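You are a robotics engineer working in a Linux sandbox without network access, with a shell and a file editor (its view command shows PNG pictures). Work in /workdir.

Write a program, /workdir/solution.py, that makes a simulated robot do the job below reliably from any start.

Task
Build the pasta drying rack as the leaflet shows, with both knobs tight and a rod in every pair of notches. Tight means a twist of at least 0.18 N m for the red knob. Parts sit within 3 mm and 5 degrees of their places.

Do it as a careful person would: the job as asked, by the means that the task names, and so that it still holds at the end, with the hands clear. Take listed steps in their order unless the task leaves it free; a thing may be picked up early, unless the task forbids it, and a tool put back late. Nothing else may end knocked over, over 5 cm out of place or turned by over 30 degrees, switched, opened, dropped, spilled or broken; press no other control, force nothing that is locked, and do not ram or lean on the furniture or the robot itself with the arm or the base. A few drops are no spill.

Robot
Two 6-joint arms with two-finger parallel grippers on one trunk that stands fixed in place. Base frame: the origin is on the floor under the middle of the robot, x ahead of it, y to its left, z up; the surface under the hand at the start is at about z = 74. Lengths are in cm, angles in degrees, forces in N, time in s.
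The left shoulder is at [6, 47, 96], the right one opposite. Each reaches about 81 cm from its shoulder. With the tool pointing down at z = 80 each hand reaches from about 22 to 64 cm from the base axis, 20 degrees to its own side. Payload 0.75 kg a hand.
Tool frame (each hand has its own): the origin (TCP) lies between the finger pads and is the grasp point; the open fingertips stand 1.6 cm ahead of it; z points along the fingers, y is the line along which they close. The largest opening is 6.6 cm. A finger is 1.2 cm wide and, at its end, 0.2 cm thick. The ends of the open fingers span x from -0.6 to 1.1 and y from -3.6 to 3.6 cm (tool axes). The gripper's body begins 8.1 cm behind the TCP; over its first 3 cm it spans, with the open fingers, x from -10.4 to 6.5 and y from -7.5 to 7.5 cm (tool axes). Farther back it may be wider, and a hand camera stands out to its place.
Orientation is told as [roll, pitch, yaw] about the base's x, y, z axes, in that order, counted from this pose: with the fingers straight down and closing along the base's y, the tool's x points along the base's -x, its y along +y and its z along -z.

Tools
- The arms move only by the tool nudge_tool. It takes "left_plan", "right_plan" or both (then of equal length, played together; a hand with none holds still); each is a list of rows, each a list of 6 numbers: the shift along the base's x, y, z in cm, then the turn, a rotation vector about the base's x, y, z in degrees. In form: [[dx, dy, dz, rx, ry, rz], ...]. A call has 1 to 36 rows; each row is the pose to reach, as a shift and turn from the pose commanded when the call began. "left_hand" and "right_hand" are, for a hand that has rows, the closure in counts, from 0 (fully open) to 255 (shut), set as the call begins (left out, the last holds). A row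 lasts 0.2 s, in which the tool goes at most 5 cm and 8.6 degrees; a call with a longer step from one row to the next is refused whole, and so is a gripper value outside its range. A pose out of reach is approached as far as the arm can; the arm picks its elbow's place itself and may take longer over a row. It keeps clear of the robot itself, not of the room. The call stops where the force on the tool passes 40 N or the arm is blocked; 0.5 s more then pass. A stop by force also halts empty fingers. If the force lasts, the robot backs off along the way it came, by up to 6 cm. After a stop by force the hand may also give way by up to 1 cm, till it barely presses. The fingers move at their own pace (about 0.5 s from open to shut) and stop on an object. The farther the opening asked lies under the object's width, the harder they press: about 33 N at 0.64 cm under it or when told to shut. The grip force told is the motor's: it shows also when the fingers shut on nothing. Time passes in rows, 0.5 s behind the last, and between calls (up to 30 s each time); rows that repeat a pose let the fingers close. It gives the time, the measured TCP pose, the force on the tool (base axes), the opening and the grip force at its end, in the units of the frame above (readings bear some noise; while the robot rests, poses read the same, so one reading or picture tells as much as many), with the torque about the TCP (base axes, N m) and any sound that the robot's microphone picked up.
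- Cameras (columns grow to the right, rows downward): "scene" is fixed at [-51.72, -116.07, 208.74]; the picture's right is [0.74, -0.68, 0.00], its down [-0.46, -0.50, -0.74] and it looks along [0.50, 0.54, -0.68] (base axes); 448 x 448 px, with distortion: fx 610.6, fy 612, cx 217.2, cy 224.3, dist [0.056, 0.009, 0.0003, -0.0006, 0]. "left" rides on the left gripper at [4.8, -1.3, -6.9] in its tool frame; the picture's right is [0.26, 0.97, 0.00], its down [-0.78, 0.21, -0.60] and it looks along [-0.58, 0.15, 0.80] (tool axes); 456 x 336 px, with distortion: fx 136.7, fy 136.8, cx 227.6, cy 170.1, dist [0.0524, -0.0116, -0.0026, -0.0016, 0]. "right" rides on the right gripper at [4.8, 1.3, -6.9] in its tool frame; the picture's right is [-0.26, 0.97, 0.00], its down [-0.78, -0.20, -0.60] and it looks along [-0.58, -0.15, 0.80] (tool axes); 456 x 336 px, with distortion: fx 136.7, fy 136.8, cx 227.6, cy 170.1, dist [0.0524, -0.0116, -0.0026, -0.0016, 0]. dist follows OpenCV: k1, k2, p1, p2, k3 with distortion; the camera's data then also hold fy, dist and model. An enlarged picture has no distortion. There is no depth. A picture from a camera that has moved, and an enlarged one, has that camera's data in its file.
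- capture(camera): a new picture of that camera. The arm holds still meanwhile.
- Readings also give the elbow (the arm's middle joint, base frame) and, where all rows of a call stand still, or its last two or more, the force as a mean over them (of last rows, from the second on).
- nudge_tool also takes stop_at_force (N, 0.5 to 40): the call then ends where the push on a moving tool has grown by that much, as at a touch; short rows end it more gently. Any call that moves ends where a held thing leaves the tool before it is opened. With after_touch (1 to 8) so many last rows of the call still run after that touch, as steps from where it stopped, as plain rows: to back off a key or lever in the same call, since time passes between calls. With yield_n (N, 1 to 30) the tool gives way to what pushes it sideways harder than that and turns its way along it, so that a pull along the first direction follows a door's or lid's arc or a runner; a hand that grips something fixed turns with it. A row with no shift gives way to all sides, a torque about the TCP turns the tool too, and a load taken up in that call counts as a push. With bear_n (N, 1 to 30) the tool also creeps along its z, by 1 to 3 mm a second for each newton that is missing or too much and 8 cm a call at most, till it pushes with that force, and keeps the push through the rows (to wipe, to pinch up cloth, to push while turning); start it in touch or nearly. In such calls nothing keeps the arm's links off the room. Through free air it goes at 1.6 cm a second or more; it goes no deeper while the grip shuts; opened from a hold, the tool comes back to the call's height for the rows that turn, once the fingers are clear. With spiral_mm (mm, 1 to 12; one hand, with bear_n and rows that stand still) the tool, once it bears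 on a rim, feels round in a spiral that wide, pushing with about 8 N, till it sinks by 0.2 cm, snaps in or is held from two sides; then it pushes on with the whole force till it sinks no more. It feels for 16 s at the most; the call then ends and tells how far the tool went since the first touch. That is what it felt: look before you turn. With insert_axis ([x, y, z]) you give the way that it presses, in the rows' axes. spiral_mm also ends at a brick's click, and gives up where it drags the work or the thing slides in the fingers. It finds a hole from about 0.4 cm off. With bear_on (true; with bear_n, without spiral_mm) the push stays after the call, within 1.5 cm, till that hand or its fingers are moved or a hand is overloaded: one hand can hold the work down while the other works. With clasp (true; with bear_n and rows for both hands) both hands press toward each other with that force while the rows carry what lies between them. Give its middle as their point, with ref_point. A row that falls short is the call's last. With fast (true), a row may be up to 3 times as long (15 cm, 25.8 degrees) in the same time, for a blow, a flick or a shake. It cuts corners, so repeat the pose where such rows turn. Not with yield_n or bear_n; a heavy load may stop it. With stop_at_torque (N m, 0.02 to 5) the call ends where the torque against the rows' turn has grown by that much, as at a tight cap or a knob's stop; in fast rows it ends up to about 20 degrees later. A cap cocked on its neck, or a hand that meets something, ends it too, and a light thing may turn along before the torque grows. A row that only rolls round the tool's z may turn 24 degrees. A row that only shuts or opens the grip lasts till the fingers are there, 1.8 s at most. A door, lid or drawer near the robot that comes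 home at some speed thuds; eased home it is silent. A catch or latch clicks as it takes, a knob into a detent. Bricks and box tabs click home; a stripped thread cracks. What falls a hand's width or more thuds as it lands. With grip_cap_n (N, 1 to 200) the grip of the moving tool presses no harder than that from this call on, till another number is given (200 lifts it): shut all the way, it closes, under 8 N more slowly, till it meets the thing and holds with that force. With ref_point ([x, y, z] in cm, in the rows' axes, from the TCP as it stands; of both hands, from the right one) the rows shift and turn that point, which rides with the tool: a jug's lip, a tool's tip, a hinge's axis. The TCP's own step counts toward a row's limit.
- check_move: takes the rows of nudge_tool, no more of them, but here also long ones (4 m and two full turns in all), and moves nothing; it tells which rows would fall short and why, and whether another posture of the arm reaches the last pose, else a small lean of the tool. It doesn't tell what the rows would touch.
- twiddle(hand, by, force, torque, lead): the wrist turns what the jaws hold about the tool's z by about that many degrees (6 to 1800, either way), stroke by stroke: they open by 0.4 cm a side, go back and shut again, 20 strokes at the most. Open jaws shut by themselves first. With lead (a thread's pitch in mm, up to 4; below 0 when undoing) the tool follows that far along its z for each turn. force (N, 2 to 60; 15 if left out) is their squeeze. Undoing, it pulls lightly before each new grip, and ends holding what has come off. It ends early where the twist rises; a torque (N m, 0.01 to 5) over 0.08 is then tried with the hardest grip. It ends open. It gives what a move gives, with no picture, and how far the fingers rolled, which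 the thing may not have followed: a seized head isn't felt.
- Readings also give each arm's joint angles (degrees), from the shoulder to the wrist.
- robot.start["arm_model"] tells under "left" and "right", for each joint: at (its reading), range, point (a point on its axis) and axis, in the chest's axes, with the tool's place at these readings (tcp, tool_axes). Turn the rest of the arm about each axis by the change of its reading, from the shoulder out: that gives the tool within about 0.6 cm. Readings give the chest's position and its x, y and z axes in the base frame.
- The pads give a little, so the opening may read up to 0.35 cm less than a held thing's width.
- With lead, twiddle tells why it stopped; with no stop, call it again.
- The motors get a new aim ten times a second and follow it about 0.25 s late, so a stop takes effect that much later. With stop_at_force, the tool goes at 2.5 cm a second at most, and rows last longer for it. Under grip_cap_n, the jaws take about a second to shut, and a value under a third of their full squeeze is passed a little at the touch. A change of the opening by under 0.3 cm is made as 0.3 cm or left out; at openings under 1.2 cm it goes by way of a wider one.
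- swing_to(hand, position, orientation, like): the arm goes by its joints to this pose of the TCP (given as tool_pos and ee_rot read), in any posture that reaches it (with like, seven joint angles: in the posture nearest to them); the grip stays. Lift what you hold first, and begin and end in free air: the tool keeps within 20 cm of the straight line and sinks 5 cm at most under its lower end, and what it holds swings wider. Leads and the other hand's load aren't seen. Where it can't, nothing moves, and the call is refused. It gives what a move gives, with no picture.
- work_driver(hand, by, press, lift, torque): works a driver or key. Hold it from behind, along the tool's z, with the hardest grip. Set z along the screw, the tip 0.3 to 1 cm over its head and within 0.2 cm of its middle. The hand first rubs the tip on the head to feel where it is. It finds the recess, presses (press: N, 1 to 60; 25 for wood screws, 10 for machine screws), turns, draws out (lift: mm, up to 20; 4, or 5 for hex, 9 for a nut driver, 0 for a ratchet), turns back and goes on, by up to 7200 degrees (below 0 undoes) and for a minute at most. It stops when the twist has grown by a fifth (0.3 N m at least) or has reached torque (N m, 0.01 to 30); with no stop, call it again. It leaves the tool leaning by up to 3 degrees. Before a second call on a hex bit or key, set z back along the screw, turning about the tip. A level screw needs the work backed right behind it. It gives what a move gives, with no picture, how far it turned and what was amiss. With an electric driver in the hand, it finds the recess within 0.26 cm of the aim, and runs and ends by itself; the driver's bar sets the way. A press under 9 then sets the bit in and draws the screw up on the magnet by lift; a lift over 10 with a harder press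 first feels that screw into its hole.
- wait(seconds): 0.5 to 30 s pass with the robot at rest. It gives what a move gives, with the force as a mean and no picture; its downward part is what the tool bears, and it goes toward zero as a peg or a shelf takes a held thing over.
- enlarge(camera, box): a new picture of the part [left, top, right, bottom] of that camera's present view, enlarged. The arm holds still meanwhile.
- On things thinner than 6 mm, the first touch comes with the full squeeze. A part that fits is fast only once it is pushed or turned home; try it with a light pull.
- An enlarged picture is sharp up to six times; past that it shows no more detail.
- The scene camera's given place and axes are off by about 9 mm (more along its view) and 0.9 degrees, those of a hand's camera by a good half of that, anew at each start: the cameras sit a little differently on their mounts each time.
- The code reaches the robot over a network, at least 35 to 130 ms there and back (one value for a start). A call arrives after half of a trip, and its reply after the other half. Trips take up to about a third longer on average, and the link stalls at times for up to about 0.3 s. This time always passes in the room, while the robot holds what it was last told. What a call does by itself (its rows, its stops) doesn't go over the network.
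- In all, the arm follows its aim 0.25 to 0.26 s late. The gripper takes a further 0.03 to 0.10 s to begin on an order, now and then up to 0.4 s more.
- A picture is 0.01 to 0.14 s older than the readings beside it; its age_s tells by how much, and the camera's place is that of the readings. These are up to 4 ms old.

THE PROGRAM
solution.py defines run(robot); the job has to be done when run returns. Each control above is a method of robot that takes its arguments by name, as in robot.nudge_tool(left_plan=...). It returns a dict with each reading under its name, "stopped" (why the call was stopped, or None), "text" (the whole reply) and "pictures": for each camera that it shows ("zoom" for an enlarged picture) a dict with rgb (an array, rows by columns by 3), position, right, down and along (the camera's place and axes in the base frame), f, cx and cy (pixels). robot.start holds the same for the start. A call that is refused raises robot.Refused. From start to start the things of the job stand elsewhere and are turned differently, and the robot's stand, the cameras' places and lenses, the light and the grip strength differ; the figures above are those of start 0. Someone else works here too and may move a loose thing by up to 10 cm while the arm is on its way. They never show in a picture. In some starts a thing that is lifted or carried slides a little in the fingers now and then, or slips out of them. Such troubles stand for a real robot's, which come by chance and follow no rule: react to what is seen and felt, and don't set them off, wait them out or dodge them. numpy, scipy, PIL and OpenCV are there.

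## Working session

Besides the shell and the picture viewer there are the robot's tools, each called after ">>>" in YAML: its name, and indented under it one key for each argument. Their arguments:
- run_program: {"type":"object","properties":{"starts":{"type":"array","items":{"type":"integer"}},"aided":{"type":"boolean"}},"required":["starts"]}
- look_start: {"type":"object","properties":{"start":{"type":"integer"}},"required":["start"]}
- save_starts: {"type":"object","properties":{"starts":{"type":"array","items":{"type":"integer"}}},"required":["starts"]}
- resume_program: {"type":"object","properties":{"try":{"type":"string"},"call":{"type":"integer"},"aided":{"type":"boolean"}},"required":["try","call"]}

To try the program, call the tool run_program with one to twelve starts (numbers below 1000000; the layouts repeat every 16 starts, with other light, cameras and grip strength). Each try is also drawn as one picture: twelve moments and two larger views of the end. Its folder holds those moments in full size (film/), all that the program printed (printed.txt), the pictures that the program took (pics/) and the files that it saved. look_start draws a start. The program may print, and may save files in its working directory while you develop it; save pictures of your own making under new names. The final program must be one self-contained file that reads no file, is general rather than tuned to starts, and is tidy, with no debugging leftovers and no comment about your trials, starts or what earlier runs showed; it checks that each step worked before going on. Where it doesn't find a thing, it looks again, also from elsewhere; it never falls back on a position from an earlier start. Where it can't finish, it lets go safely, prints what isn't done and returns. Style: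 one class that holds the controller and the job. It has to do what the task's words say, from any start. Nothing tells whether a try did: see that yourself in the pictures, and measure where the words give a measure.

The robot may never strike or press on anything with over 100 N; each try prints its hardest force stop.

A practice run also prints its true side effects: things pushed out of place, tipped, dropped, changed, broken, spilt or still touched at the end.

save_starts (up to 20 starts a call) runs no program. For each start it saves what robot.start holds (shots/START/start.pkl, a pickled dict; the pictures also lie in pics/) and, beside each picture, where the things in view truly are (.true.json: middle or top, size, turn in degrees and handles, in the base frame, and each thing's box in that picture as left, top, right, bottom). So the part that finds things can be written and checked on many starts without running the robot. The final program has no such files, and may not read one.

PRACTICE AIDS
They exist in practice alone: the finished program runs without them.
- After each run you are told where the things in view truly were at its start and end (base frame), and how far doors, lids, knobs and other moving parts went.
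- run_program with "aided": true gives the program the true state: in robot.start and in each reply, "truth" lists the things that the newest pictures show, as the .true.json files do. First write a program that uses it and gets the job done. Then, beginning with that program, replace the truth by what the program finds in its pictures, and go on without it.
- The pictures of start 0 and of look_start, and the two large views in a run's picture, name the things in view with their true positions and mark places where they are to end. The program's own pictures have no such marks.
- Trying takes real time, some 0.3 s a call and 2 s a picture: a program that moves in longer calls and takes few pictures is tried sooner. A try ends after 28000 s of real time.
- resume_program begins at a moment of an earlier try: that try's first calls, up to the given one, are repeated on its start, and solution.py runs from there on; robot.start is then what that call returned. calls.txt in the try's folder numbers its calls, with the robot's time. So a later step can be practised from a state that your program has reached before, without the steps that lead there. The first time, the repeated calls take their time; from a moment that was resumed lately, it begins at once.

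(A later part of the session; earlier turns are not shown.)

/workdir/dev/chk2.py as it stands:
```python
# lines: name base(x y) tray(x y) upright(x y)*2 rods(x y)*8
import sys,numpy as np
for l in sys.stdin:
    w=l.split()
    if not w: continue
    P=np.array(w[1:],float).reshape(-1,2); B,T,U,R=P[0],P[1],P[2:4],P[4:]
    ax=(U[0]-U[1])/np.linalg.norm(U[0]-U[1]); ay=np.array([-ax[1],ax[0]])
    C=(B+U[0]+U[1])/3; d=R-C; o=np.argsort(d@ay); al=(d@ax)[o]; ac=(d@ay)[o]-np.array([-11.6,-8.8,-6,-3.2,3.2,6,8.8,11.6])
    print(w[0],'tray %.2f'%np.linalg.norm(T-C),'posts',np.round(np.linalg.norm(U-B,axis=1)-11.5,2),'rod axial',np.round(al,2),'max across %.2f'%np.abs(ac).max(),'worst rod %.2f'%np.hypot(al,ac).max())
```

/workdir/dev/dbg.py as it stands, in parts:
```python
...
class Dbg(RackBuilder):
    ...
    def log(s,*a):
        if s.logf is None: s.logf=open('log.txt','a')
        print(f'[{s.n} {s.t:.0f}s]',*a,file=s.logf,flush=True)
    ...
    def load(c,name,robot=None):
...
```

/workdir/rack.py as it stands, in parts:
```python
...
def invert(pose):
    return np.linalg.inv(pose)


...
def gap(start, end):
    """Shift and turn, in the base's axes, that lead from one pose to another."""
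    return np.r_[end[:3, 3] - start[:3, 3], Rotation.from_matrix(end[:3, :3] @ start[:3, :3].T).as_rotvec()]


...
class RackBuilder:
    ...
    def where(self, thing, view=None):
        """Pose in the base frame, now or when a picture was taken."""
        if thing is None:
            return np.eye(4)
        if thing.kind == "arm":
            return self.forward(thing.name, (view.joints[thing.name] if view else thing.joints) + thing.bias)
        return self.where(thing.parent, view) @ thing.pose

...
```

```bash
cd /workdir; python3 dev/chk2.py <<E
98a 50.5 -43.0 50.6 -43.1 52.9 -31.7 48.2 -54.2 47.4 -42.2 56.4 -44.1 59.2 -44.6 41.9 -41.2 62.0 -45.2 39.2 -40.6 53.7 -43.6 44.6 -41.7
82a 51.6 -47.7 51.6 -47.9 54.2 -36.5 49.1 -59.0 48.6 -46.9 57.5 -49.0 60.3 -49.6 43.1 -45.6 63.0 -50.2 40.3 -44.9 54.7 -48.4 45.9 -46.3
E
cat src/i_grasp.py
```

```text
98a tray 0.15 posts [ 0.05 -0.07] rod axial [ 0.16  0.17  0.09  0.03  0.11  0.03 -0.04 -0.  ] max across 0.08 worst rod 0.18
82a tray 0.17 posts [-0.    0.07] rod axial [0.11 0.1  0.06 0.03 0.14 0.13 0.19 0.26] max across 0.09 worst rod 0.27
    # ------------------------------------------------------------------ grasping

    @staticmethod
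    def part_grasps():
        """Ways to hold each kind of part, as tool poses in its frame. From `final` ones it can be fitted."""
        def ways(frames, stations, depth, width, play, cost=0.0, final=False, yaws=(0, 180), pitches=(-20, 0, 20)):
            return [(frame @ shift(x, 0, -depth) @ spin("z", yaw) @ spin("y", pitch) @ TOOL_DOWN @ shift(*-FINGERTIP),
                     width, width + play, cost + abs(pitch) / 40, final)
                    for frame in np.reshape(frames, (-1, 4, 4)) for x in stations for yaw in yaws for pitch in pitches]

        round_rod, round_post = SYMMETRY["rod"] @ spin("y", -90), SYMMETRY["upright"] @ spin("y", -90)
        round_bearer = shift(z=0.9) @ spin("x", (0, 180, 90, 270))
        round_knob = SYMMETRY["knob"] @ shift(z=1.1)
        knob_sides = spin("z", np.arange(0, 360, 30)) @ shift(z=1.0) @ spin("y", 90)
        halves, walls = spin("z", (0, 180)), (-10.2, -7.4, -4.6, 4.6, 7.4, 10.2)
        table = {
            "base": ways(halves @ shift(0, 5.45, 3.05), (0,), 0.42, 0.6, 2.2, pitches=(-10, 0, 10))
            + ways(halves @ shift(13.3, 0, BASE_TOP) @ spin("z", 90), (0,), 0.9, 1.47, 1.6, 1, pitches=(-20, -10, 0, 10, 20)),
            "tray": ways(halves @ shift(0, -4.9, 1.8), (-3.8,), 1.15, 0.2, 2.4, 0, True, yaws=(0,))
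            + ways(halves @ shift(0, 4.9, 1.8), (-3.8,), 1.15, 0.2, 2.4, 4, True, yaws=(0,))
            + ways(halves @ shift(8.9, 0, 1.8) @ spin("z", 90), (0,), 1.15, 0.2, 2.4, 5),
            "upright": ways(round_post, (3.7,), 0.7, 2.6, 2.0, 0, True, yaws=(0,), pitches=(21, 27))
            + ways(round_post, (4.3,), 0.7, 2.6, 2.0, 2, True, yaws=(0,), pitches=(15, 21))
            + ways(round_post, (2.5, 8.5, 14.5), 0.7, 2.6, 2.0, 1),
            "bearer": ways(halves @ round_bearer[0], (1,), 0.55, 2.6, 2.0, 0, True, yaws=(0,))
            + ways(halves @ round_bearer[0], (1,), 0.0, 2.6, 2.0, 1, True, yaws=(0,))
            + ways(round_bearer[:2], walls, 0.6, 2.6, 2.0, 2) + ways(round_bearer[2:], (-1.7, 1.7, *walls), 0.8, 1.8, 2.0, 2),
            "knob": ways(round_knob, (-FINGERTIP[0],), 0.6, 3.0, 2.0, 0, True, yaws=(0,), pitches=(0,))
            + ways(round_knob, (0,), 0.6, 3.0, 2.0, 1, yaws=(0,), pitches=(-20, 20))
            + ways(round_knob @ spin("x", 180), (0,), 0.3, 3.0, 2.0, 2, yaws=(0,)) + ways(knob_sides, (0,), 0.5, 3.0, 2.0, 2),
            "rod": ways(round_rod, (-7.3,), 1.0, 1.0, 1.6, 0, True, yaws=(0,))
            + ways(round_rod, (-7.3,), 0.52, 1.0, 1.6, 2, True, yaws=(0,))
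            + ways(round_rod, (-3.5, 0), 1.0, 1.0, 1.6, 1) + ways(round_rod, (-12.2,), 1.0, 1.0, 1.6, 1.5)
            + ways(round_rod, (-12.2, -3.5, 0), 0.52, 1.0, 1.6, 3)}
        names = ("poses", "width", "opening", "cost", "final")
        return {kind: SimpleNamespace(**dict(zip(names, map(np.array, zip(*rows))))) for kind, rows in table.items()}

    def reframe(self, part, change):
        """Describes a symmetric part by an equivalent pose."""
        matrix = np.eye(len(self.cov))
        matrix[part.slot, part.slot] = adjoint(invert(change))
        part.pose, self.cov = part.pose @ change, matrix @ self.cov @ matrix.T

    def level(self, part):
        """Turns the frame of a lying round part about its axis until its x points up."""
        up = self.where(part)[2]
        if part.kind in ("rod", "knob") and abs(up[2]) < 0.7:
            self.reframe(part, turn("z", np.arctan2(up[1], up[0])))

    def keep_above_table(self, part):
        """Takes in that a rod, whose distance is hard to see, lies no lower than on its beads."""
        pose = self.where(part)
        if part.kind == "rod" and pose[2, 3] < TABLE_Z + BEAD_RADIUS:
            up = np.r_[pose[2, :3], 0, 0, 0]
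            self.loosen(part, (0, 0, 0.1), 0)
            self.correct(part, None, shift(z=TABLE_Z + BEAD_RADIUS - pose[2, 3]) @ pose, np.outer(up, up) / 0.03 ** 2)

    def grip_poses(self, kind, pose):
        """The tool's poses for all grasps of a part. Close to the robot's platform they lean away from it."""
        poses = pose @ self.grasps[kind].poses
        near = ramp(poses[:, 0, 3], 27, 23) * ramp(poses[:, 2, 3], 84, 80) * (kind != "base")
        return poses @ shift(*FINGERTIP) @ spin("x", 15 * near * poses[:, 0, 1]) @ shift(*-FINGERTIP)

    def pickings(self, arm, kind, pose, obstacles):
        """What each grasp costs for taking a part from where it lies; inf if it can't be done. Setbacks vary the choice."""
        grasps = self.grasps[kind]
        poses, cost = self.grip_poses(kind, pose), np.full(len(grasps.cost), np.inf)
        index = np.flatnonzero(poses[:, 2, 2] < -0.4)
        poses = poses[index]
        cost[index] = self.rate(arm, [poses @ shift(z=-APPROACH), poses, shift(z=5) @ poses], grasps.opening[index], obstacles)[1]
        cost[index] += 6 * (1 + poses[:, 2, 2]) + max(self.stalls - 1, 0) * self.random.uniform(0, 2, len(index))
        return cost + grasps.cost

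    def placings(self, arm, kind, target, holds, obstacles, slack=0.0):
        """For each hold: cost, approach joints and symmetry of the best way to put a part at a target."""
        poses = (target @ SYMMETRY[kind] @ holds[:, None]).reshape(-1, 4, 4)
        cost, joints = np.full(len(poses), np.inf), np.zeros((len(poses), 6))
        index = np.flatnonzero(poses[:, 2, 2] < -0.15)
        poses = poses[index]
        stages, cost[index] = self.rate(arm, [shift(z=4) @ poses, poses, poses @ shift(z=-APPROACH)],
                                        self.grasps[kind].width.max() + RELEASE, obstacles, slack=slack)
        cost[index] += 3 * (1 + poses[:, 2, 2]) + 0.3 * np.abs(stages[0, :, 5])
        joints[index] = stages[0]
        best = cost.reshape(len(holds), -1).argmin(1)
        flat = best + len(SYMMETRY[kind]) * np.arange(len(holds))
        return cost[flat], joints[flat], SYMMETRY[kind][best]

    def meeting(self, giver, kind, hold, wanted):
        """Plans a handover to a grasp of finite `wanted` cost: the giver's joints and the grasp, or None."""
        taker, grasps = self.other(giver), self.grasps[kind]
        ours, theirs = [self.hand_spheres(arm, grasps.opening.max()) for arm in (giver, taker)]
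        index = self.random.permutation(np.flatnonzero(np.isfinite(wanted)))[:150]
        holds = invert(hold) @ grasps.poses[index]
        room = np.min([np.linalg.norm(carry(shift(z=a) @ holds @ shift(z=-b), theirs[:, :3])[:, :, None] - ours[:, :3], axis=-1)
                       - theirs[:, 3:] - ours[:, 3] for a, b in ((0, 0), (3, 0), (0, 3), (0, 6))], (0, 2, 3))
        price = wanted[index] + 4 * np.exp(-room.clip(0))
        keep = [i for i in np.argsort(price) if room[i] > 0.35][:40]
        if not keep:
            return None
        side = np.sign(SHOULDER[giver.name][1])
        x, y, z, yaw, lean, roll = self.random.uniform((26, -8, 90, -10, 0, -180), (42, 20, 108, 120, 100, 180), (900, 6)).T
        poses = upright_tool(x, side * y, z, -side * yaw, lean) @ spin("z", roll)
        joints, cost = self.postures(giver, [poses, poses @ shift(z=-APPROACH)])
        cost += 0.4 * np.abs(joints[0, :, 5]) + (z - 90) / 20
        best = np.argsort(cost)[:200]
        goals = (poses[best, None] @ holds[keep]).reshape(-1, 4, 4)
        answers, extra = self.postures(taker, [goals @ shift(z=-APPROACH), goals])
        total = (cost[best, None] + price[keep]).ravel() + extra + 0.4 * np.abs(answers[0, :, 5])
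        obstacles = self.obstacles()
        for choice in np.argsort(total)[:min(150, np.isfinite(total).sum())]:
            give, take = joints[:, best[choice // len(keep)]], answers[:, choice]
            centre = self.forward(giver.name, give[0]) @ invert(hold)
            ends = carry(centre, np.linspace(*HULLS[kind][:2], 12))
            (a, a_radii), (b, b_radii) = self.body(giver, give[0], 3, False), self.body(taker, take[1], 3, False)
            apart = np.linalg.norm(a[:, None] - b, axis=-1) - a_radii[:, None] - b_radii
            free = [self.clearance(arm, q, 3, obstacles, False, False)[0].min() for arm, q in ((giver, give), (taker, take))]
            free += [self.room(ends, obstacles).min() - 3, apart[-10:].min(), apart[:, -10:].min()]
            if min(free) > 2.5:
                return give[0], index[keep[choice % len(keep)]]
        return None

    def find_again(self, view, part):
        """Measures a part that is about to be gripped; someone may have moved it. Each miss makes a poorer fit do."""
        expected = self.middle(part)
        seen = self.track(view, part, (0.1, 0.1, 0.03 if part.kind == "rod" else 0.002), (0.03, 0.03, 0.5))
        if part.kind != "knob":
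            seen = self.realign(view, part) or seen and self.rating(part, [view]) > 0.52 - 0.1 * part.misses
        if not seen or np.linalg.norm(self.middle(part) - expected) > 4:
            part.misses += 1
            self.mislay(part, "is not where it was")
        self.keep_above_table(part)

    def close_on(self, arm, part, index):
        """Goes to a part, finds it anew and shuts the fingers on it by one of its grasps."""
        grasps = self.grasps[part.kind]
        goal = self.grip_poses(part.kind, self.where(part))[index]
        self.travel(arm, self.postures(arm, [goal[None] @ shift(z=-APPROACH), goal[None]])[0][0, 0], grasps.opening[index])
        for back in (APPROACH, 2.5 + (grasps.width[index] > 1.5)):
            self.settle(arm, goal @ shift(z=-back), tolerance=(0.3, 0.3, 0.8), degrees=2, tries=2)
            self.find_again(self.photograph(arm), part)
            goal = self.grip_poses(part.kind, self.where(part))[index]
        if self.glide(arm, goal, 0.4, stop_at_force=TOUCH) and gap(goal, self.where(arm))[2] < 0.55:
            self.settle(arm, goal, tolerance=(0.3, 0.3, 0.15), degrees=2, tries=1)
        if np.linalg.norm(gap(self.where(arm), goal)[:3]) < 0.8:
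            self.set_fingers(arm, 0)
        if not -0.5 < arm.opening - grasps.width[index] < 0.35:
            self.set_fingers(arm, grasps.opening[index])
            self.glide(arm, goal @ shift(z=-APPROACH))
            self.mislay(part, "could not be gripped")

    def mislay(self, part, reason):
        """Gives up on a part's pose; a part in a hand is measured there instead."""
        if part.parent not in self.arms:
            part.lost, part.fallen = True, bool(part.fallen or self.middle(part)[2] > TABLE_Z + 3)
        raise RuntimeError(f"{part.name} {reason}")

    def take_up(self, arm, part, index):
        """Notes that a part now rides in a hand, centred between the fingers."""
        hold, nominal = self.relation(arm, part)[0], self.grasps[part.kind].poses[index]
        miss = to_twist(invert(nominal) @ hold) * (1, 0, 1, 0, 1, 0)
        self.put(part, arm, invert(nominal @ to_pose(miss)), (0.25, 0.06, 0.25), ASKEW[part.kind])
        arm.load, arm.grasp, arm.stance, part.fallen = part, index, self.stance(part.kind, invert(nominal)), False

    def stance(self, kind, pose):
        """The middle and the long axis of a part at a pose."""
        shape = self.shapes[kind]
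        return carry(pose, (shape.low + shape.high)[None] / 2)[0], pose[:3, 0 if kind in ("base", "tray", "bearer") else 2]

    def holds_well(self, arm):
        """Whether the load still sits in the fingers about as it was to be gripped."""
        (middle, axis), (distance, degrees) = self.stance(arm.load.kind, arm.load.pose), SLID[arm.load.kind]
        return np.linalg.norm(middle - arm.stance[0]) < distance and abs(axis @ arm.stance[1]) > np.cos(np.radians(degrees))

    def look_at_load(self, arm, view):
        """Measures the load in the fingers, where it may have slid a little. Tells whether it showed."""
        degrees = np.multiply(ASKEW[arm.load.kind], (0.1, 0.23, 0.08))
        return self.track(view, arm.load, (0.05, 0.006, 0.05), degrees, self.where(arm))

    def in_hand(self, arm):
        """Measures the load in the fingers, however it may have slid, and returns the picture."""
        part, view = arm.load, self.photograph(arm)
        seen, pose = self.look_at_load(arm, view), part.pose
        seen = seen or self.recognise(part, PIVOTS @ pose, [view], *SLIPPED[part.kind], arm)
        if not seen:
            self.put(part, arm, pose, *SLIPPED[part.kind])
        if not (self.realign(view, part) or seen):
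            raise RuntimeError(f"{part.name} does not show in the {arm.name} hand")
        return view

    def pick(self, arm, part, index):
        if arm.load:
            self.lay_aside(arm, self.where(self.base))
        self.withdraw(self.other(arm))
        self.close_on(arm, part, index)
        self.take_up(arm, part, index)
        self.raise_by(arm, 6)
        self.in_hand(arm)

    def hand_over(self, giver, joints, index):
        part, taker = giver.load, self.other(giver)
        self.withdraw(taker)
        self.travel(giver, joints)
        self.in_hand(giver)
        self.close_on(taker, part, index)
        self.take_up(taker, part, index)
        self.release(giver, 2.0)
        self.withdraw(giver)
        self.in_hand(taker)

    def release(self, arm, play=RELEASE):
        """Opens the fingers a little and draws them back."""
        arm.load = None
        self.set_fingers(arm, arm.opening + play)
        self.glide(arm, self.where(arm) @ shift(z=-APPROACH))

    # ------------------------------------------------------------------ bringing parts to where they are needed

    def parking_place(self, arm, part, hold, site, handy=True):
        """Where an arm can lay a part, if `handy` so that the right hand can take it later: its pose and the joints, or None."""
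        _, half_length, half_width, lying = LYING[part.kind]
        others = [p for p in self.parts if not p.lost and p is not part and p.parent not in self.arms]
        taken = self.covered(others, 0) | self.reserved | ~self.table | (self.to_rest == 0) | (self.to_leaflet < 3)
        room = self.distances(taken)
        x, y, yaw = np.mgrid[22:73:1.5, -85:10 if handy else 75:1.5, 0:360:15 if half_length > 2 else 360].reshape(3, -1)
        spots = shift(x, y, TABLE_Z) @ spin("z", yaw)
        spots = spots[self.lookup(room, spots[:, :3, 3]) > 2 + half_width]
        footprint = np.array([(a, b, 0) for a in np.linspace(-1, 1, 11) for b in (-1, 0, 1)]) * (half_length, half_width, 0)
        free = self.lookup(room, carry(spots, footprint))
        spots, free = spots[free.min(1) > 2.4], free[free.min(1) > 2.4]
        flat = lying[0] @ SYMMETRY[part.kind]
        poses = spots @ flat[np.argmin((flat @ hold)[:, 2, 2])]
        if not len(poses):
            return None
        cost = self.postures(arm, [poses @ hold])[1] + 0.4 * free.mean(1) + 30 * np.exp(-free.min(1))
        cost += np.abs(np.linalg.norm((spots[:, :3, 3] - SHOULDER["right" if handy else arm.name])[:, :2], axis=1) - 40) / 10
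        order = list(PART_COUNTS)
        later = [(p.kind, self.where(p)) for p in others if order.index(p.kind) >= order.index(part.kind)]
        later += self.rack_obstacles(site, part.kind)
        for _ in range(40):
            choice = cost.argmin()
            if not np.isfinite(cost[choice]):
                break
            pose = poses[choice]
            spare = 0 if handy else 0.6  # at a pinch the fingertips may touch down first
            price, joints, symmetry = self.placings(arm, part.kind, shift(z=spare) @ pose, hold[None], self.obstacles(part))
            if handy:
                good = price[0] < 7 and self.pickings(self.right, part.kind, pose, later)[self.grasps[part.kind].final].min() < 6
            else:
                good = np.isfinite(price[0] + self.pickings(arm, part.kind, pose, later).min())
            if good:
                return pose @ symmetry[0], joints[0]
            cost[np.linalg.norm((poses - pose) * (10, 10, 10, 1), axis=(1, 2)) < 4.5] = np.inf
        return None

    def lay_down(self, arm, pose, joints):
        part = arm.load
        self.withdraw(self.other(arm))
        self.travel(arm, joints)
        self.look_at_load(arm, self.photograph(arm))
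        self.glide(arm, shift(z=0.8) @ pose @ invert(part.pose), 0.4)
        self.glide(arm, shift(z=-0.1) @ pose @ invert(part.pose), 0.3, free=False)
        self.put(part, None, advance(pose, gap(pose, self.where(part)) * (1, 1, 0, 0, 0, 1)), (0.3, 0.3, 0.01), (0.03, 0.03, 2))
        self.release(arm, 2.0)
        if not self.track(self.photograph(arm), part, (0.05, 0.05, 0.05 * (part.kind == "rod")), (0, 0, 0.3)):
            part.fallen = True
            self.mislay(part, "is not where it was laid")

    def lay_aside(self, arm, site):
        for handy in (True, False):
            place = self.parking_place(arm, arm.load, invert(arm.load.pose), site, handy)
            if place:
                return self.lay_down(arm, *place)
        raise RuntimeError(f"there is no room to lay {arm.load.name} aside")

    def fetch(self, part, wanted, site):
        """Gets a part into the right hand by a grasp of finite `wanted` cost, regrasping if need be."""
        grasps = self.grasps[part.kind]
        for _ in range(7):
            holder = part.parent if part.parent in self.arms else None
            if holder is self.right and np.isfinite(wanted[holder.grasp]) and self.holds_well(holder):
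                return
            if holder is None:
                self.pick(*self.best_pick(part, wanted))
                continue
            plan = holder is self.left and self.meeting(holder, part.kind, invert(part.pose), wanted)
            place = not plan and part.kind != "rod" and self.parking_place(holder, part, invert(part.pose), site)
            if place:
                self.lay_down(holder, *place)
                continue
            for _ in range(0 if plan else 8):
                plan = self.meeting(holder, part.kind, invert(part.pose), grasps.cost + 6 * self.random.random(len(wanted)))
                if plan and (holder is self.left or self.meeting(self.left, part.kind, grasps.poses[plan[1]], wanted)):
                    break
            if not plan:
                break
            self.hand_over(holder, *plan)
        raise RuntimeError(f"{part.name} could not be brought into the right hand")

    def best_pick(self, part, wanted):
        """The arm, part and grasp with which to start fetching a part."""
        self.level(part)
        pose, obstacles = self.where(part), self.obstacles(part)
        right, left = [np.minimum(self.pickings(arm, part.kind, pose, self.walled(obstacles)),
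                                  self.pickings(arm, part.kind, pose, obstacles) + 6) for arm in self.arms]
        if np.isfinite(right + wanted).any():
            return self.right, part, np.argmin(right + wanted)
        if part.kind == "rod" or not np.isfinite(right).any():
            for index in np.argsort(left)[:min(12, np.isfinite(left).sum())]:
                if self.meeting(self.left, part.kind, self.grasps[part.kind].poses[index], wanted):
                    return self.left, part, index
        if not np.isfinite([right, left]).any():
            self.shove(part)
        return (self.right, part, right.argmin()) if np.isfinite(right).any() else (self.left, part, left.argmin())

    def shoves(self, part):
        """Yields ways to push a part to where it can be gripped: cost, arm, joints, and the tool's first and last pose."""
        pose, others = self.where(part), self.obstacles(part)
        (middle, axis), (low, high, rounding) = self.stance(part.kind, pose), HULLS[part.kind]
        outline = carry(pose, np.stack(np.meshgrid(*np.linspace(low, high, 9).T), -1).reshape(-1, 3))
        leeway = min(self.room(outline * (1, 1, 0) + (0, 0, middle[2]), others).min(), rounding + 0.5) - 0.4
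        flips, leans = np.mgrid[0:181:180, -40:41:20].reshape(2, -1)
        for yaw in np.degrees(np.arctan2(axis[1], axis[0])) + np.arange(0, 360, 30 if part.kind == "knob" else 90):
            way = spin("z", yaw)[:3, 0]
            behind = middle - np.arange(0, 20, 0.2)[:, None] * way
            start = behind[np.argmax(self.to_hull(part.kind, pose, behind) > 2.2)] - (0, 0, 0.3)
            tools = upright_tool(*start, yaw + flips, leans) @ shift(*-FINGERTIP)
            for length in range(2, 21, 2):
                points = outline * (1, 1, 0) + (0, 0, middle[2]) + length * way
                if self.room(points, others).min() < leeway or not self.lookup(self.grown(self.table, -2), points).all():
                    break
                spare = shift(*(length - 2) * way) @ pose
                if any(np.isfinite(self.pickings(arm, part.kind, spare, others)).any() for arm in self.arms):
                    ends = shift(*(length + 1.2) * way) @ tools
                    for arm in self.arms:
                        joints, cost = self.rate(arm, [tools @ shift(z=-APPROACH), tools, ends], FORK, self.obstacles(), slack=0.4)
                        cost += self.rate(arm, [(tools + ends) / 2, ends], FORK, others, slack=0.9)[1] + np.abs(leans) / 20
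                        best = cost.argmin()
                        yield cost[best] + length / 2, arm, joints[0, best], tools[best], ends[best]
                    break

    def shove(self, part):
        """Pushes a hemmed-in part free, with the fingers as a fork. It has to be looked for after that."""
        plans = [plan for plan in self.shoves(part) if np.isfinite(plan[0])]
        if not plans:
            self.mislay(part, "is out of reach")
        _, arm, joints, start, end = min(plans, key=lambda plan: plan[0] + self.stalls * self.random.random())
        if arm.load:
            self.lay_aside(arm, self.where(self.base))
        self.withdraw(self.other(arm))
        self.travel(arm, joints, FORK)
        self.settle(arm, start @ shift(z=-3), tolerance=(0.2, 0.2, 0.4), degrees=2, tries=3)
        if self.glide(arm, start, 0.4, stop_at_force=TOUCH):
            self.glide(arm, end, 0.25, free=False, stop_at_force=TOUCH)
        back = gap(end, start)
        self.glide(arm, advance(self.where(arm), back / np.linalg.norm(back)) @ shift(z=-APPROACH))
        self.mislay(part, "had to be pushed free")
```

View /workdir/runs/060_start98/film.png

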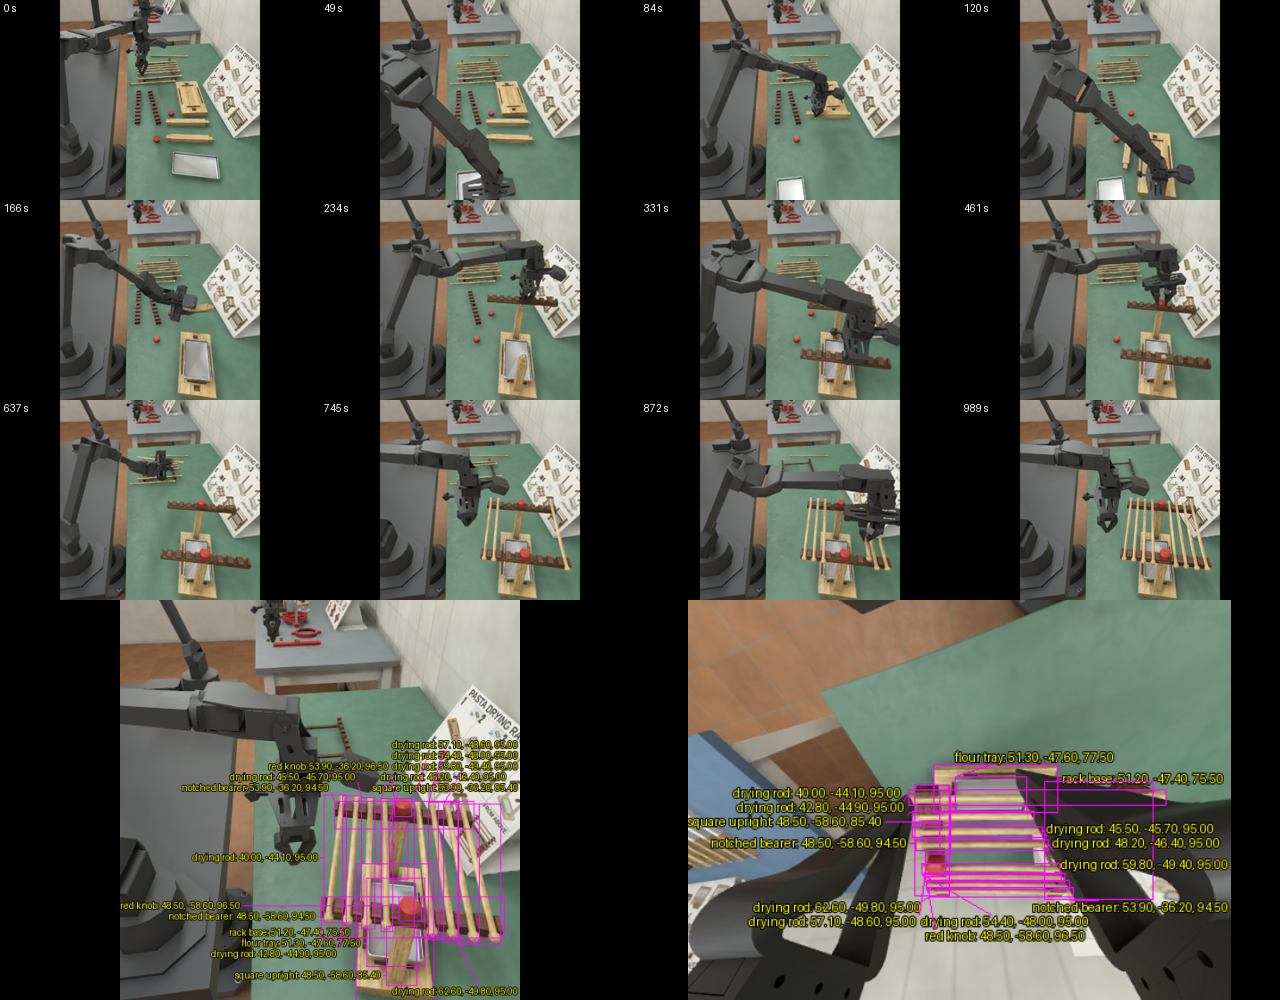

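```bash
cd /workdir; ls runs/060_start98/pics | tail -60 | tr '\n' ' '; echo; tail -45 runs/060_start98/calls.txt | cut -c1-150; cat dev/views.py; cat dev/mont.py; cat runs/060_start98/pics/$(ls runs/060_start98/pics | grep json | tail -1)
```

```text
683_zoom.json 683_zoom.png 688_zoom.json 688_zoom.png 690_zoom.json 690_zoom.png 692_zoom.json 692_zoom.png 700_zoom.json 700_zoom.png 704_zoom.json 704_zoom.png 706_zoom.json 706_zoom.png 711_zoom.json 711_zoom.png 714_zoom.json 714_zoom.png 716_zoom.json 716_zoom.png 720_zoom.json 720_zoom.png 722_zoom.json 722_zoom.png 726_zoom.json 726_zoom.png 728_zoom.json 728_zoom.png 734_zoom.json 734_zoom.png 739_zoom.json 739_zoom.png 742_zoom.json 742_zoom.png 750_zoom.json 750_zoom.png 754_zoom.json 754_zoom.png 756_zoom.json 756_zoom.png 760_zoom.json 760_zoom.png 764_zoom.json 764_zoom.png 766_zoom.json 766_zoom.png 768_zoom.json 768_zoom.png 776_zoom.json 776_zoom.png 780_zoom.json 780_zoom.png 782_zoom.json 782_zoom.png 787_zoom.json 787_zoom.png 789_zoom.json 789_zoom.png 791_zoom.json 791_zoom.png 
691 923.8 s nudge_tool
692 925.1 s nudge_tool
693 926.5 s nudge_tool
694 926.7 s enlarge
695 930.9 s nudge_tool
696 936.3 s nudge_tool
697 937.1 s nudge_tool
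698 937.2 s enlarge
699 938.5 s nudge_tool
700 938.6 s enlarge
701 940.4 s nudge_tool
702 941.9 s nudge_tool
703 943.3 s nudge_tool
704 943.4 s enlarge
705 945.6 s nudge_tool
706 947.1 s swing_to
707 948.5 s nudge_tool
708 948.6 s enlarge
709 951.6 s nudge_tool
710 951.7 s enlarge
711 953.0 s nudge_tool
712 953.1 s enlarge
713 954.8 s nudge_tool
714 956.1 s nudge_tool
715 957.5 s nudge_tool
716 958.9 s nudge_tool
717 960.5 s nudge_tool
718 961.9 s swing_to
719 964.7 s nudge_tool
720 964.8 s enlarge
721 969.0 s nudge_tool
722 970.0 s nudge_tool
723 970.2 s enlarge
724 971.7 s nudge_tool
725 971.8 s enlarge
726 973.3 s nudge_tool
727 974.3 s nudge_tool
728 975.6 s nudge_tool
729 977.0 s nudge_tool
730 977.1 s enlarge
731 979.3 s nudge_tool
732 979.4 s enlarge
733 985.5 s nudge_tool
734 985.6 s enlarge
735 989.3 s nudge_tool
from dbg import *
def load_views(d):
    out={}
    with open(f'/workdir/runs/{d}/views.pkl','rb') as f:
        while True:
            try: v=pickle.load(f); out[v[0]]=v
            except EOFError: return out
def restore(b,rec):
    id,arm,image,green,focal,centre,joints,cov,states=rec
    by={t.name:t for t in b.things}
    for t,(pose,parent,lost,bias,opening) in zip(b.things,states):
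        t.pose=pose; t.parent=by.get(parent); t.lost=lost
        if t.kind=='arm': t.bias=bias; t.opening=opening; t.shape=b.finger_shape(opening); t.joints=joints[t.name]
    for a in b.arms: a.load=next((p for p in b.parts if p.parent is a),None)
    b.cov=cov.astype(float)
    v=SimpleNamespace(arm=by[arm],image=image.astype(np.float32),green=green,focal=focal,centre=centre,joints=joints,size=np.array(image.shape[1::-1]),id=id,canvas=np.clip(255*(image/255)**0.8,0,255).astype(np.uint8))
    return v
def rectify(b,v,frame,xr,zr,ppc=100,step=0.5):
    X,Z=np.meshgrid(np.arange(*xr,1/ppc),np.arange(zr[1],zr[0],-1/ppc))
    P=np.stack([X,0*X,Z],-1)
    px=b.project(v,carry(invert(b.where(v.arm.camera,v))@frame,P)).astype(np.float32)
    im=cv2.remap(v.canvas,px,None,cv2.INTER_CUBIC)
    for x in np.arange(np.ceil(xr[0]/step)*step,xr[1],step):
        c=int((x-xr[0])*ppc); im[::4,c]=(0,255,255); cv2.putText(im,f'{x:g}',(c+1,10),0,0.33,(255,255,0))
    for z in np.arange(np.ceil(zr[0]/step)*step,zr[1],step):
        r=min(int((zr[1]-z)*ppc),len(im)-1); im[r,::4]=(0,255,255); cv2.putText(im,f'{z:g}',(0,r-1),0,0.33,(255,255,0))
    return im[...,::-1]
import sys
from PIL import Image, ImageDraw
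def mont(files,out,n=4,scale=1.0):
    ims=[Image.open(f).convert('RGB') if isinstance(f,str) else Image.fromarray(f) for f in files]
    w=int(max(i.size[0] for i in ims)*scale);h=int(max(i.size[1] for i in ims)*scale)
    W=Image.new('RGB',(w*min(n,len(ims)),h*((len(ims)+n-1)//n)))
    for i,(f,im) in enumerate(zip(files,ims)):
        im=im.resize((int(im.size[0]*scale),int(im.size[1]*scale)),Image.LANCZOS)
        if isinstance(f,str): ImageDraw.Draw(im).text((2,2),f.split('/')[-1][:-4],fill=(255,255,0))
        W.paste(im,(w*(i%n),h*(i//n)))
    W.save(out)
if __name__=='__main__': mont(sys.argv[4:],sys.argv[1],int(sys.argv[2]),float(sys.argv[3]))
{"position": [49.79, -54.67, 112.89], "right": [0.9981, 0.0608, 0.0007], "down": [0.0497, -0.8222, 0.567], "along": [0.035, -0.5659, -0.8237], "f": 216.3, "cx": 226.2, "cy": 253.7, "age_s": 0.023}
```

```bash
cd /workdir; P=runs/060_start98/pics; python3 dev/mont.py /tmp/m.png 3 1.0 $P/{739,742,750,754,756,760,780,782,787,789,791}_zoom.png
```

```text
(no output)
```

View /tmp/m.png

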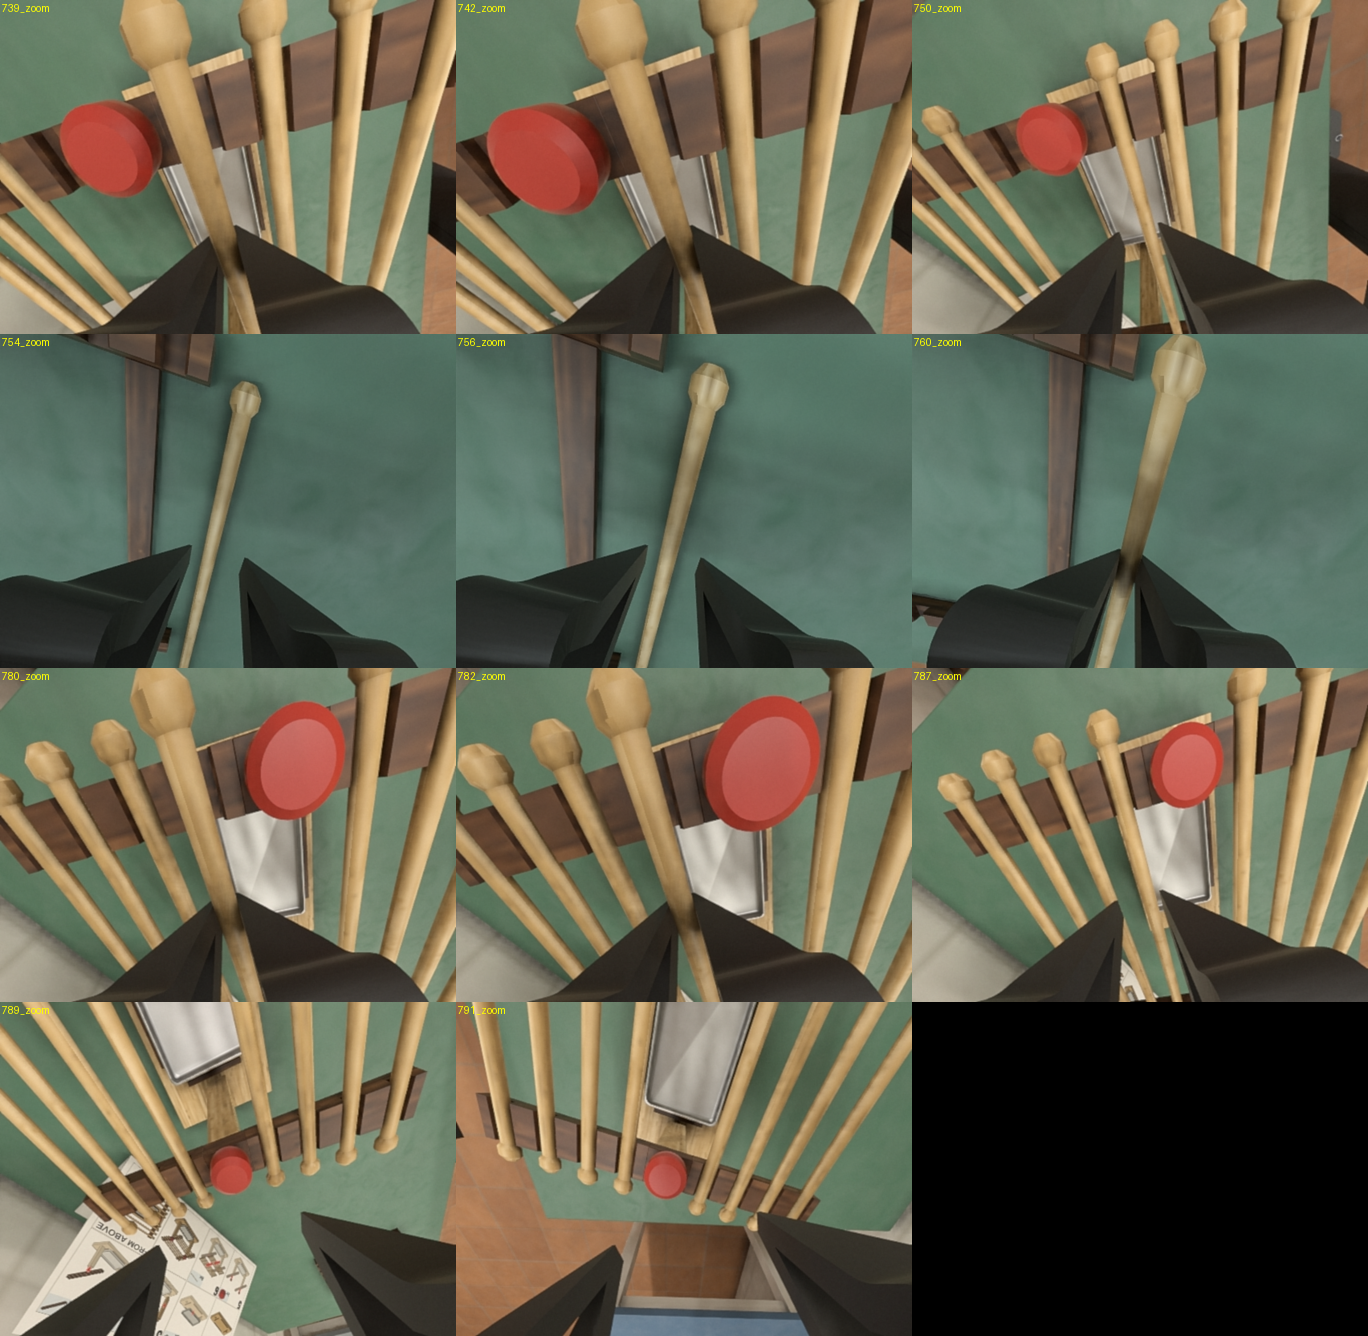

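```bash
cd /workdir; for d in runs/0[4-6]*; do if [ -f $d/log.txt ] && grep -q TRUE $d/log.txt && [ -f $d/f15.pkl ]; then echo -n "$(basename $d) "; fi; done; echo; grep TRUE runs/061_start82/log.txt | tail -1; ls runs/061_start82 | grep -v jpg | tr '\n' ' '; cat src/j_site.py | head -60; df -h /workdir | tail -1
```

```text
057_start200 057_start201 057_start202 057_start203 057_start204 057_start205 057_start206 057_start207 057_start208 057_start213 057_start85 057_start87 061_start82 061_start98 
[692 917s] TRUE [('rack base', [51.6, -47.7, 75.5]), ('notched bearer', [54.2, -36.5, 94.5]), ('notched bearer', [49.1, -59.0, 94.5]), ('drying rod', [48.6, -46.9, 95.0]), ('drying rod', [57.5, -49.0, 95.0]), ('drying rod', [60.3, -49.6, 95.0]), ('drying rod', [43.1, -45.6, 95.0]), ('drying rod', [63.0, -50.2, 95.0]), ('drying rod', [40.3, -44.9, 95.0]), ('drying rod', [54.7, -48.4, 95.0]), ('drying rod', [45.9, -46.3, 95.0]), ('red knob', [54.2, -36.5, 96.5]), ('red knob', [49.1, -59.0, 96.5])]
calls.txt f00.pkl f01.pkl f02.pkl f03.pkl f04.pkl f05.pkl f06.pkl f07.pkl f08.pkl f09.pkl f10.pkl f11.pkl f12.pkl f13.pkl f14.pkl f15.pkl film film.png log.txt pics printed.txt solution.py stock.pkl views.pkl     # ------------------------------------------------------------------ the rack's site

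    def rack_seats(self):
        """The places of the parts on the base, in the leaflet's order, and the seats that each rests on."""
        def seat(kind, pose, *on):
            return SimpleNamespace(kind=kind, pose=pose, on=on or [ground], part=None, done=False, aim_off=np.zeros(3))

        ground, top = SimpleNamespace(pose=np.eye(4), part=self.base), BASE_TOP + POST_LENGTH
        uprights = [seat("upright", shift(x, 0, BASE_TOP)) for x in (SOCKET_X, -SOCKET_X)]
        bearers = [seat("bearer", post.pose @ shift(z=POST_LENGTH) @ spin("z", 90), post) for post in uprights]
        knobs = [seat("knob", bearer.pose @ shift(z=BEARER_TOP), bearer) for bearer in bearers]
        rods = [seat("rod", shift(0, side * y, top + NOTCH_FLOOR + ROD_RADIUS) @ spin("y", 90), *bearers)
                for y in NOTCHES[::-1] for side in (1, -1)]  # side by side in turn, or their weight would tilt the uprights
        return [seat("tray", shift(z=BASE_TOP)), *uprights, *bearers, *knobs, *rods]

    def rack_obstacles(self, site, kind):
        """The base at a site, and what stands on it by the time that a kind is fetched."""
        order = list(PART_COUNTS)
        return self.walled([("base", site)] + [(seat.kind, site @ seat.pose) for seat in self.seats
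                                               if order.index(seat.kind) <= order.index(kind) and seat.kind != "rod"])

    def wanted(self, seat, target, obstacles):
        """What each grasp costs for fitting a part at a seat; inf if it won't do."""
        grasps = self.grasps[seat.kind]
        cost = np.full(len(grasps.cost), np.inf)
        cost[grasps.final] = self.placings(self.right, seat.kind, target, grasps.poses[grasps.final], obstacles)[0]
        return cost + grasps.cost

    def site_cost(self, site):
        """How awkward it is for the right arm to build the rack with the base at a site."""
        hulls = [("base", site)] + [(seat.kind, site @ seat.pose) for seat in self.seats]
        return sum(self.wanted(seat, hulls[i + 1][1], hulls[:min(i + 1, 8)]).min()
                   for i, seat in enumerate(self.seats) if not seat.done and (seat.kind != "rod" or abs(seat.pose[1, 3]) > 11))

    @staticmethod
    def between(start, sites, shares):
        """Poses on the table at shares of the way from a start to one or more sites."""
        shares = np.reshape(shares, (-1,) + (1,) * (sites.ndim - 2))
        x, y = [start[i, 3] + shares * (sites[..., i, 3] - start[i, 3]) for i in (0, 1)]
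        angle = np.arctan2(sites[..., :2, 0] @ start[:2, 1], sites[..., :2, 0] @ start[:2, 0])
        return shift(x, y, TABLE_Z) @ turn("z", np.arctan2(start[1, 0], start[0, 0]) + shares * angle)

    def in_the_way(self, sites):
        """The loose parts, and for each of them the sites that the base can't slide to past it."""
        rim = np.array([(x, y, 1) for x in np.linspace(-14, 14, 13) for y in np.linspace(-6.5, 6.5, 6)])
        points = carry(self.between(self.where(self.base), sites, np.linspace(0, 1, 9)), rim)
        loose = [part for part in self.parts[1:] if not part.lost and not part.seat and part.parent not in self.arms]
        gaps = [self.to_hull(part.kind, self.where(part), points) for part in loose]
        gaps = np.array(gaps + [self.lookup(layer, points) for layer in (self.to_rest, self.to_leaflet, self.distances(~self.table))]).min(-1)
        blocked = (gaps.min(1) < np.minimum(gaps[:, 0] - 0.4, 2)) | (gaps[:, -1] < 2.5)
        return loose, blocked[:-3], blocked[-3:].any(0)

    def to_park(self, site):
        """The parts that lie in the base's way, or that could not be taken once the rack stands at a site."""
        loose, blocked, _ = self.in_the_way(site[None])
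        return [part for part, blocks in zip(loose, blocked[:, 0]) if blocks or part.kind != "rod" and not np.isfinite(
            self.pickings(self.right, part.kind, self.where(part), self.rack_obstacles(site, part.kind))).any()]

    def choose_site(self):
        """A place for the base where the right hand can stand straight over both studs."""
/dev/vda        252G   11G   71G  13% /
```

```bash
cd /workdir/dev; cat > /tmp/e.py <<'E'
from dbg import *
import glob,re,ast
for d in sorted(glob.glob('/workdir/runs/0[56][17]_*')):
    try: L=[l for l in open(d+'/log.txt') if ' TRUE ' in l]
    except Exception: continue
    if not os.path.exists(d+'/f15.pkl'): continue
    T=ast.literal_eval(L[-1].split('TRUE ',1)[1]); g=lambda n:np.array([c for k,c in T if k==n])
    if len(g('notched bearer'))<2 or len(g('rack base'))<1: print(d,'incomplete'); continue
    b=Dbg.load(d+'/f15.pkl'); B=b.where(b.base); ax=B[:2,0]
    Bt=g('rack base')[0,:2]; be=g('notched bearer')[:,:2]; R=g('drying rod')[:,:2]
    axt=(be[0]-be[1]); axt/=np.linalg.norm(axt); axt*=np.sign(axt@ax); ayt=np.array([-axt[1],axt[0]])
    tb=np.sort((be-Bt)@axt)[::-1]-(11.5,-11.5)
    ob=[(invert(B)@b.where(s.part))[0,3]-s.pose[0,3] for s in b.seats[3:5]]
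    sk=[np.degrees(gap(B@s.pose,b.where(s.part))[5]) for s in b.seats[3:5]]
    C=(Bt+be.sum(0))/3
    row=[]
    for k in range(8,16):
        c=Dbg.load(d+f'/f{k:02d}.pkl'); s=c.seats[k-1]
        if not s.part: continue
        Bc=c.where(c.base); side=np.sign((invert(Bc)@c.where(c.right))[0,3])
        j=np.argmin(np.abs((R-C)@ayt-s.pose[1,3]))
        if abs((R[j]-C)@ayt-s.pose[1,3])>1: continue
        own=(invert(Bc)@c.where(s.part))[0,3]; mb=np.mean([(invert(Bc)@c.where(x.part))[0,3] for x in c.seats[3:5]])
        row.append((s.pose[1,3],side,(R[j]-C)@axt*side,(own-mb*2/3)*side,mb*side))
    row=np.array(sorted(row))
    print(d.split('/')[-1],'bearers true',tb,'own',np.array(ob),'skew',np.array(sk))
    print('   side',row[:,1].astype(int),'true',row[:,2],'own',row[:,3],'mb',row[:,4])
E
PYTHONPATH=.:$PYTHONPATH python3 /tmp/e.py
```

```text
057_start200 bearers true [-0.07 -0.01] own [0.03 0.07] skew [-0.46 -1.17]
   side [-1  1  1 -1  1 -1  1 -1] true [ 0.11 -0.05  0.01  0.05  0.1  -0.05  0.1   0.03] own [ 0.13 -0.02 -0.01  0.02  0.07 -0.08  0.1  -0.  ] mb [-0.11  0.06  0.05 -0.05  0.06 -0.07  0.05 -0.1 ]
057_start201 bearers true [0.07 0.02] own [0.21 0.02] skew [0.65 0.08]
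   side [-1 -1 -1 -1 -1 -1 -1 -1] true [-0.15 -0.17 -0.15  0.04 -0.08  0.02  0.04  0.12] own [-0.07 -0.1  -0.02  0.14  0.01  0.07  0.08  0.1 ] mb [-0.19 -0.19 -0.13 -0.11 -0.13 -0.16 -0.17 -0.16]
057_start202 bearers true [-0.01  0.01] own [-0.04 -0.12] skew [-0.45 -0.66]
   side [1 1 1 1 1 1 1 1] true [-0.11  0.03 -0.04  0.01 -0.02  0.04  0.08 -0.09] own [-0.12 -0.01 -0.02 -0.01  0.07  0.06  0.13  0.02] mb [-0.03 -0.05 -0.07 -0.08 -0.06 -0.05 -0.03 -0.  ]
057_start203 bearers true [0.02 0.08] own [-0.07 -0.02] skew [-0.55 -0.19]
   side [1 1 1 1 1 1 1 1] true [-0.13 -0.08 -0.02  0.03  0.1   0.15  0.01  0.06] own [-0.04 -0.08 -0.05 -0.03  0.05  0.09 -0.05  0.01] mb [-0.01 -0.02 -0.03 -0.04 -0.02 -0.03 -0.02  0.  ]
057_start204 bearers true [0.03 0.06] own [-0.02 -0.09] skew [-0.14  0.39]
   side [1 1 1 1 1 1 1 1] true [-0.01  0.03 -0.01  0.07 -0.04  0.14  0.09  0.1 ] own [-0.07  0.    0.03  0.04 -0.    0.17  0.1   0.08] mb [-0.11 -0.03 -0.05 -0.05 -0.05 -0.03  0.01 -0.  ]
057_start205 bearers true [0.1  0.11] own [-0.07 -0.03] skew [-0.43 -0.08]
   side [1 1 1 1 1 1 1 1] true [-0.23 -0.18 -0.13 -0.08 -0.26 -0.22 -0.05 -0.09] own [-0.06 -0.16 -0.02  0.01 -0.02  0.03 -0.07  0.  ] mb [-0.03 -0.04 -0.03 -0.05 -0.02 -0.01 -0.02 -0.01]
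057_start206 bearers true [-0.07 -0.07] own [-0.03 -0.05] skew [-0.59 -0.09]
   side [-1  1 -1 -1 -1 -1  1 -1] true [-0.06  0.14  0.04 -0.06  0.05  0.09  0.18 -0.03] own [-0.08  0.13  0.01 -0.01  0.06  0.08  0.09  0.03] mb [-0.11 -0.07  0.04  0.04  0.03  0.06 -0.04 -0.09]
057_start207 bearers true [-0.01  0.02] own [0.04 0.04] skew [-0.1  -0.59]
   side [-1  1 -1 -1 -1 -1 -1 -1] true [ 0.06 -0.18  0.09 -0.08  0.15 -0.02 -0.04 -0.13] own [ 0.04 -0.11  0.04 -0.08  0.13 -0.11 -0.04 -0.17] mb [-0.08 -0.   -0.01 -0.04 -0.02 -0.   -0.11 -0.04]
057_start208 bearers true [-0.01 -0.01] own [-0.05 -0.09] skew [-0.68  0.2 ]
   side [1 1 1 1 1 1 1 1] true [-0.06 -0.03 -0.02  0.02  0.01  0.03  0.04  0.07] own [-0.05  0.01  0.03 -0.02 -0.01  0.03  0.05  0.08] mb [-0.03 -0.03 -0.03 -0.07 -0.03 -0.01 -0.03 -0.02]
057_start213 bearers true [-0.04 -0.02] own [-0.09 -0.04] skew [-0.21 -0.53]
   side [1 1 1 1 1 1 1 1] true [0.06 0.12 0.1  0.13 0.1  0.07 0.05 0.11] own [-0.    0.04  0.07  0.08  0.03  0.03  0.04  0.1 ] mb [-0.06 -0.08 -0.09 -0.06 -0.05 -0.07 -0.06 -0.04]
057_start85 bearers true [-0.04 -0.05] own [0.02 0.  ] skew [-0.88 -0.48]
   side [1 1 1 1 1 1 1 1] true [-0.11 -0.12 -0.04 -0.06 -0.09  0.01 -0.03  0.05] own [-0.04 -0.05  0.01 -0.04 -0.08  0.02 -0.06  0.07] mb [-0.05 -0.01 -0.02  0.01 -0.   -0.01 -0.03 -0.04]
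057_start87 bearers true [0.05 0.06] own [ 0.29 -0.01] skew [ 2.17 -0.51]
   side [-1 -1 -1 -1 -1 -1 -1 -1] true [ 0.   -0.06 -0.11  0.03 -0.06  0.09  0.04  0.18] own [-0.   -0.07  0.    0.06  0.03  0.17  0.06  0.13] mb [-0.13 -0.17 -0.11 -0.14 -0.13 -0.17 -0.16 -0.13]
061_start82 bearers true [-0.   -0.07] own [ 0.16 -0.05] skew [-0.67 -0.41]
   side [-1 -1 -1 -1 -1 -1 -1 -1] true [-0.11 -0.1  -0.06 -0.03 -0.14 -0.13 -0.19 -0.26] own [-0.02 -0.01  0.02  0.05 -0.08 -0.03 -0.05 -0.11] mb [-0.03 -0.02 -0.04 -0.05 -0.05 -0.04 -0.02 -0.02]
061_start98 bearers true [0.05 0.07] own [-0.08  0.01] skew [-0.22 -0.44]
   side [-1 -1 -1  1  1 -1 -1 -1] true [-0.16 -0.17 -0.09  0.03  0.11 -0.03  0.04  0.  ] own [-0.12 -0.12 -0.05 -0.01  0.06 -0.02  0.14  0.14] mb [-0.08  0.01 -0.05 -0.03 -0.01 -0.05 -0.12 -0.05]
```

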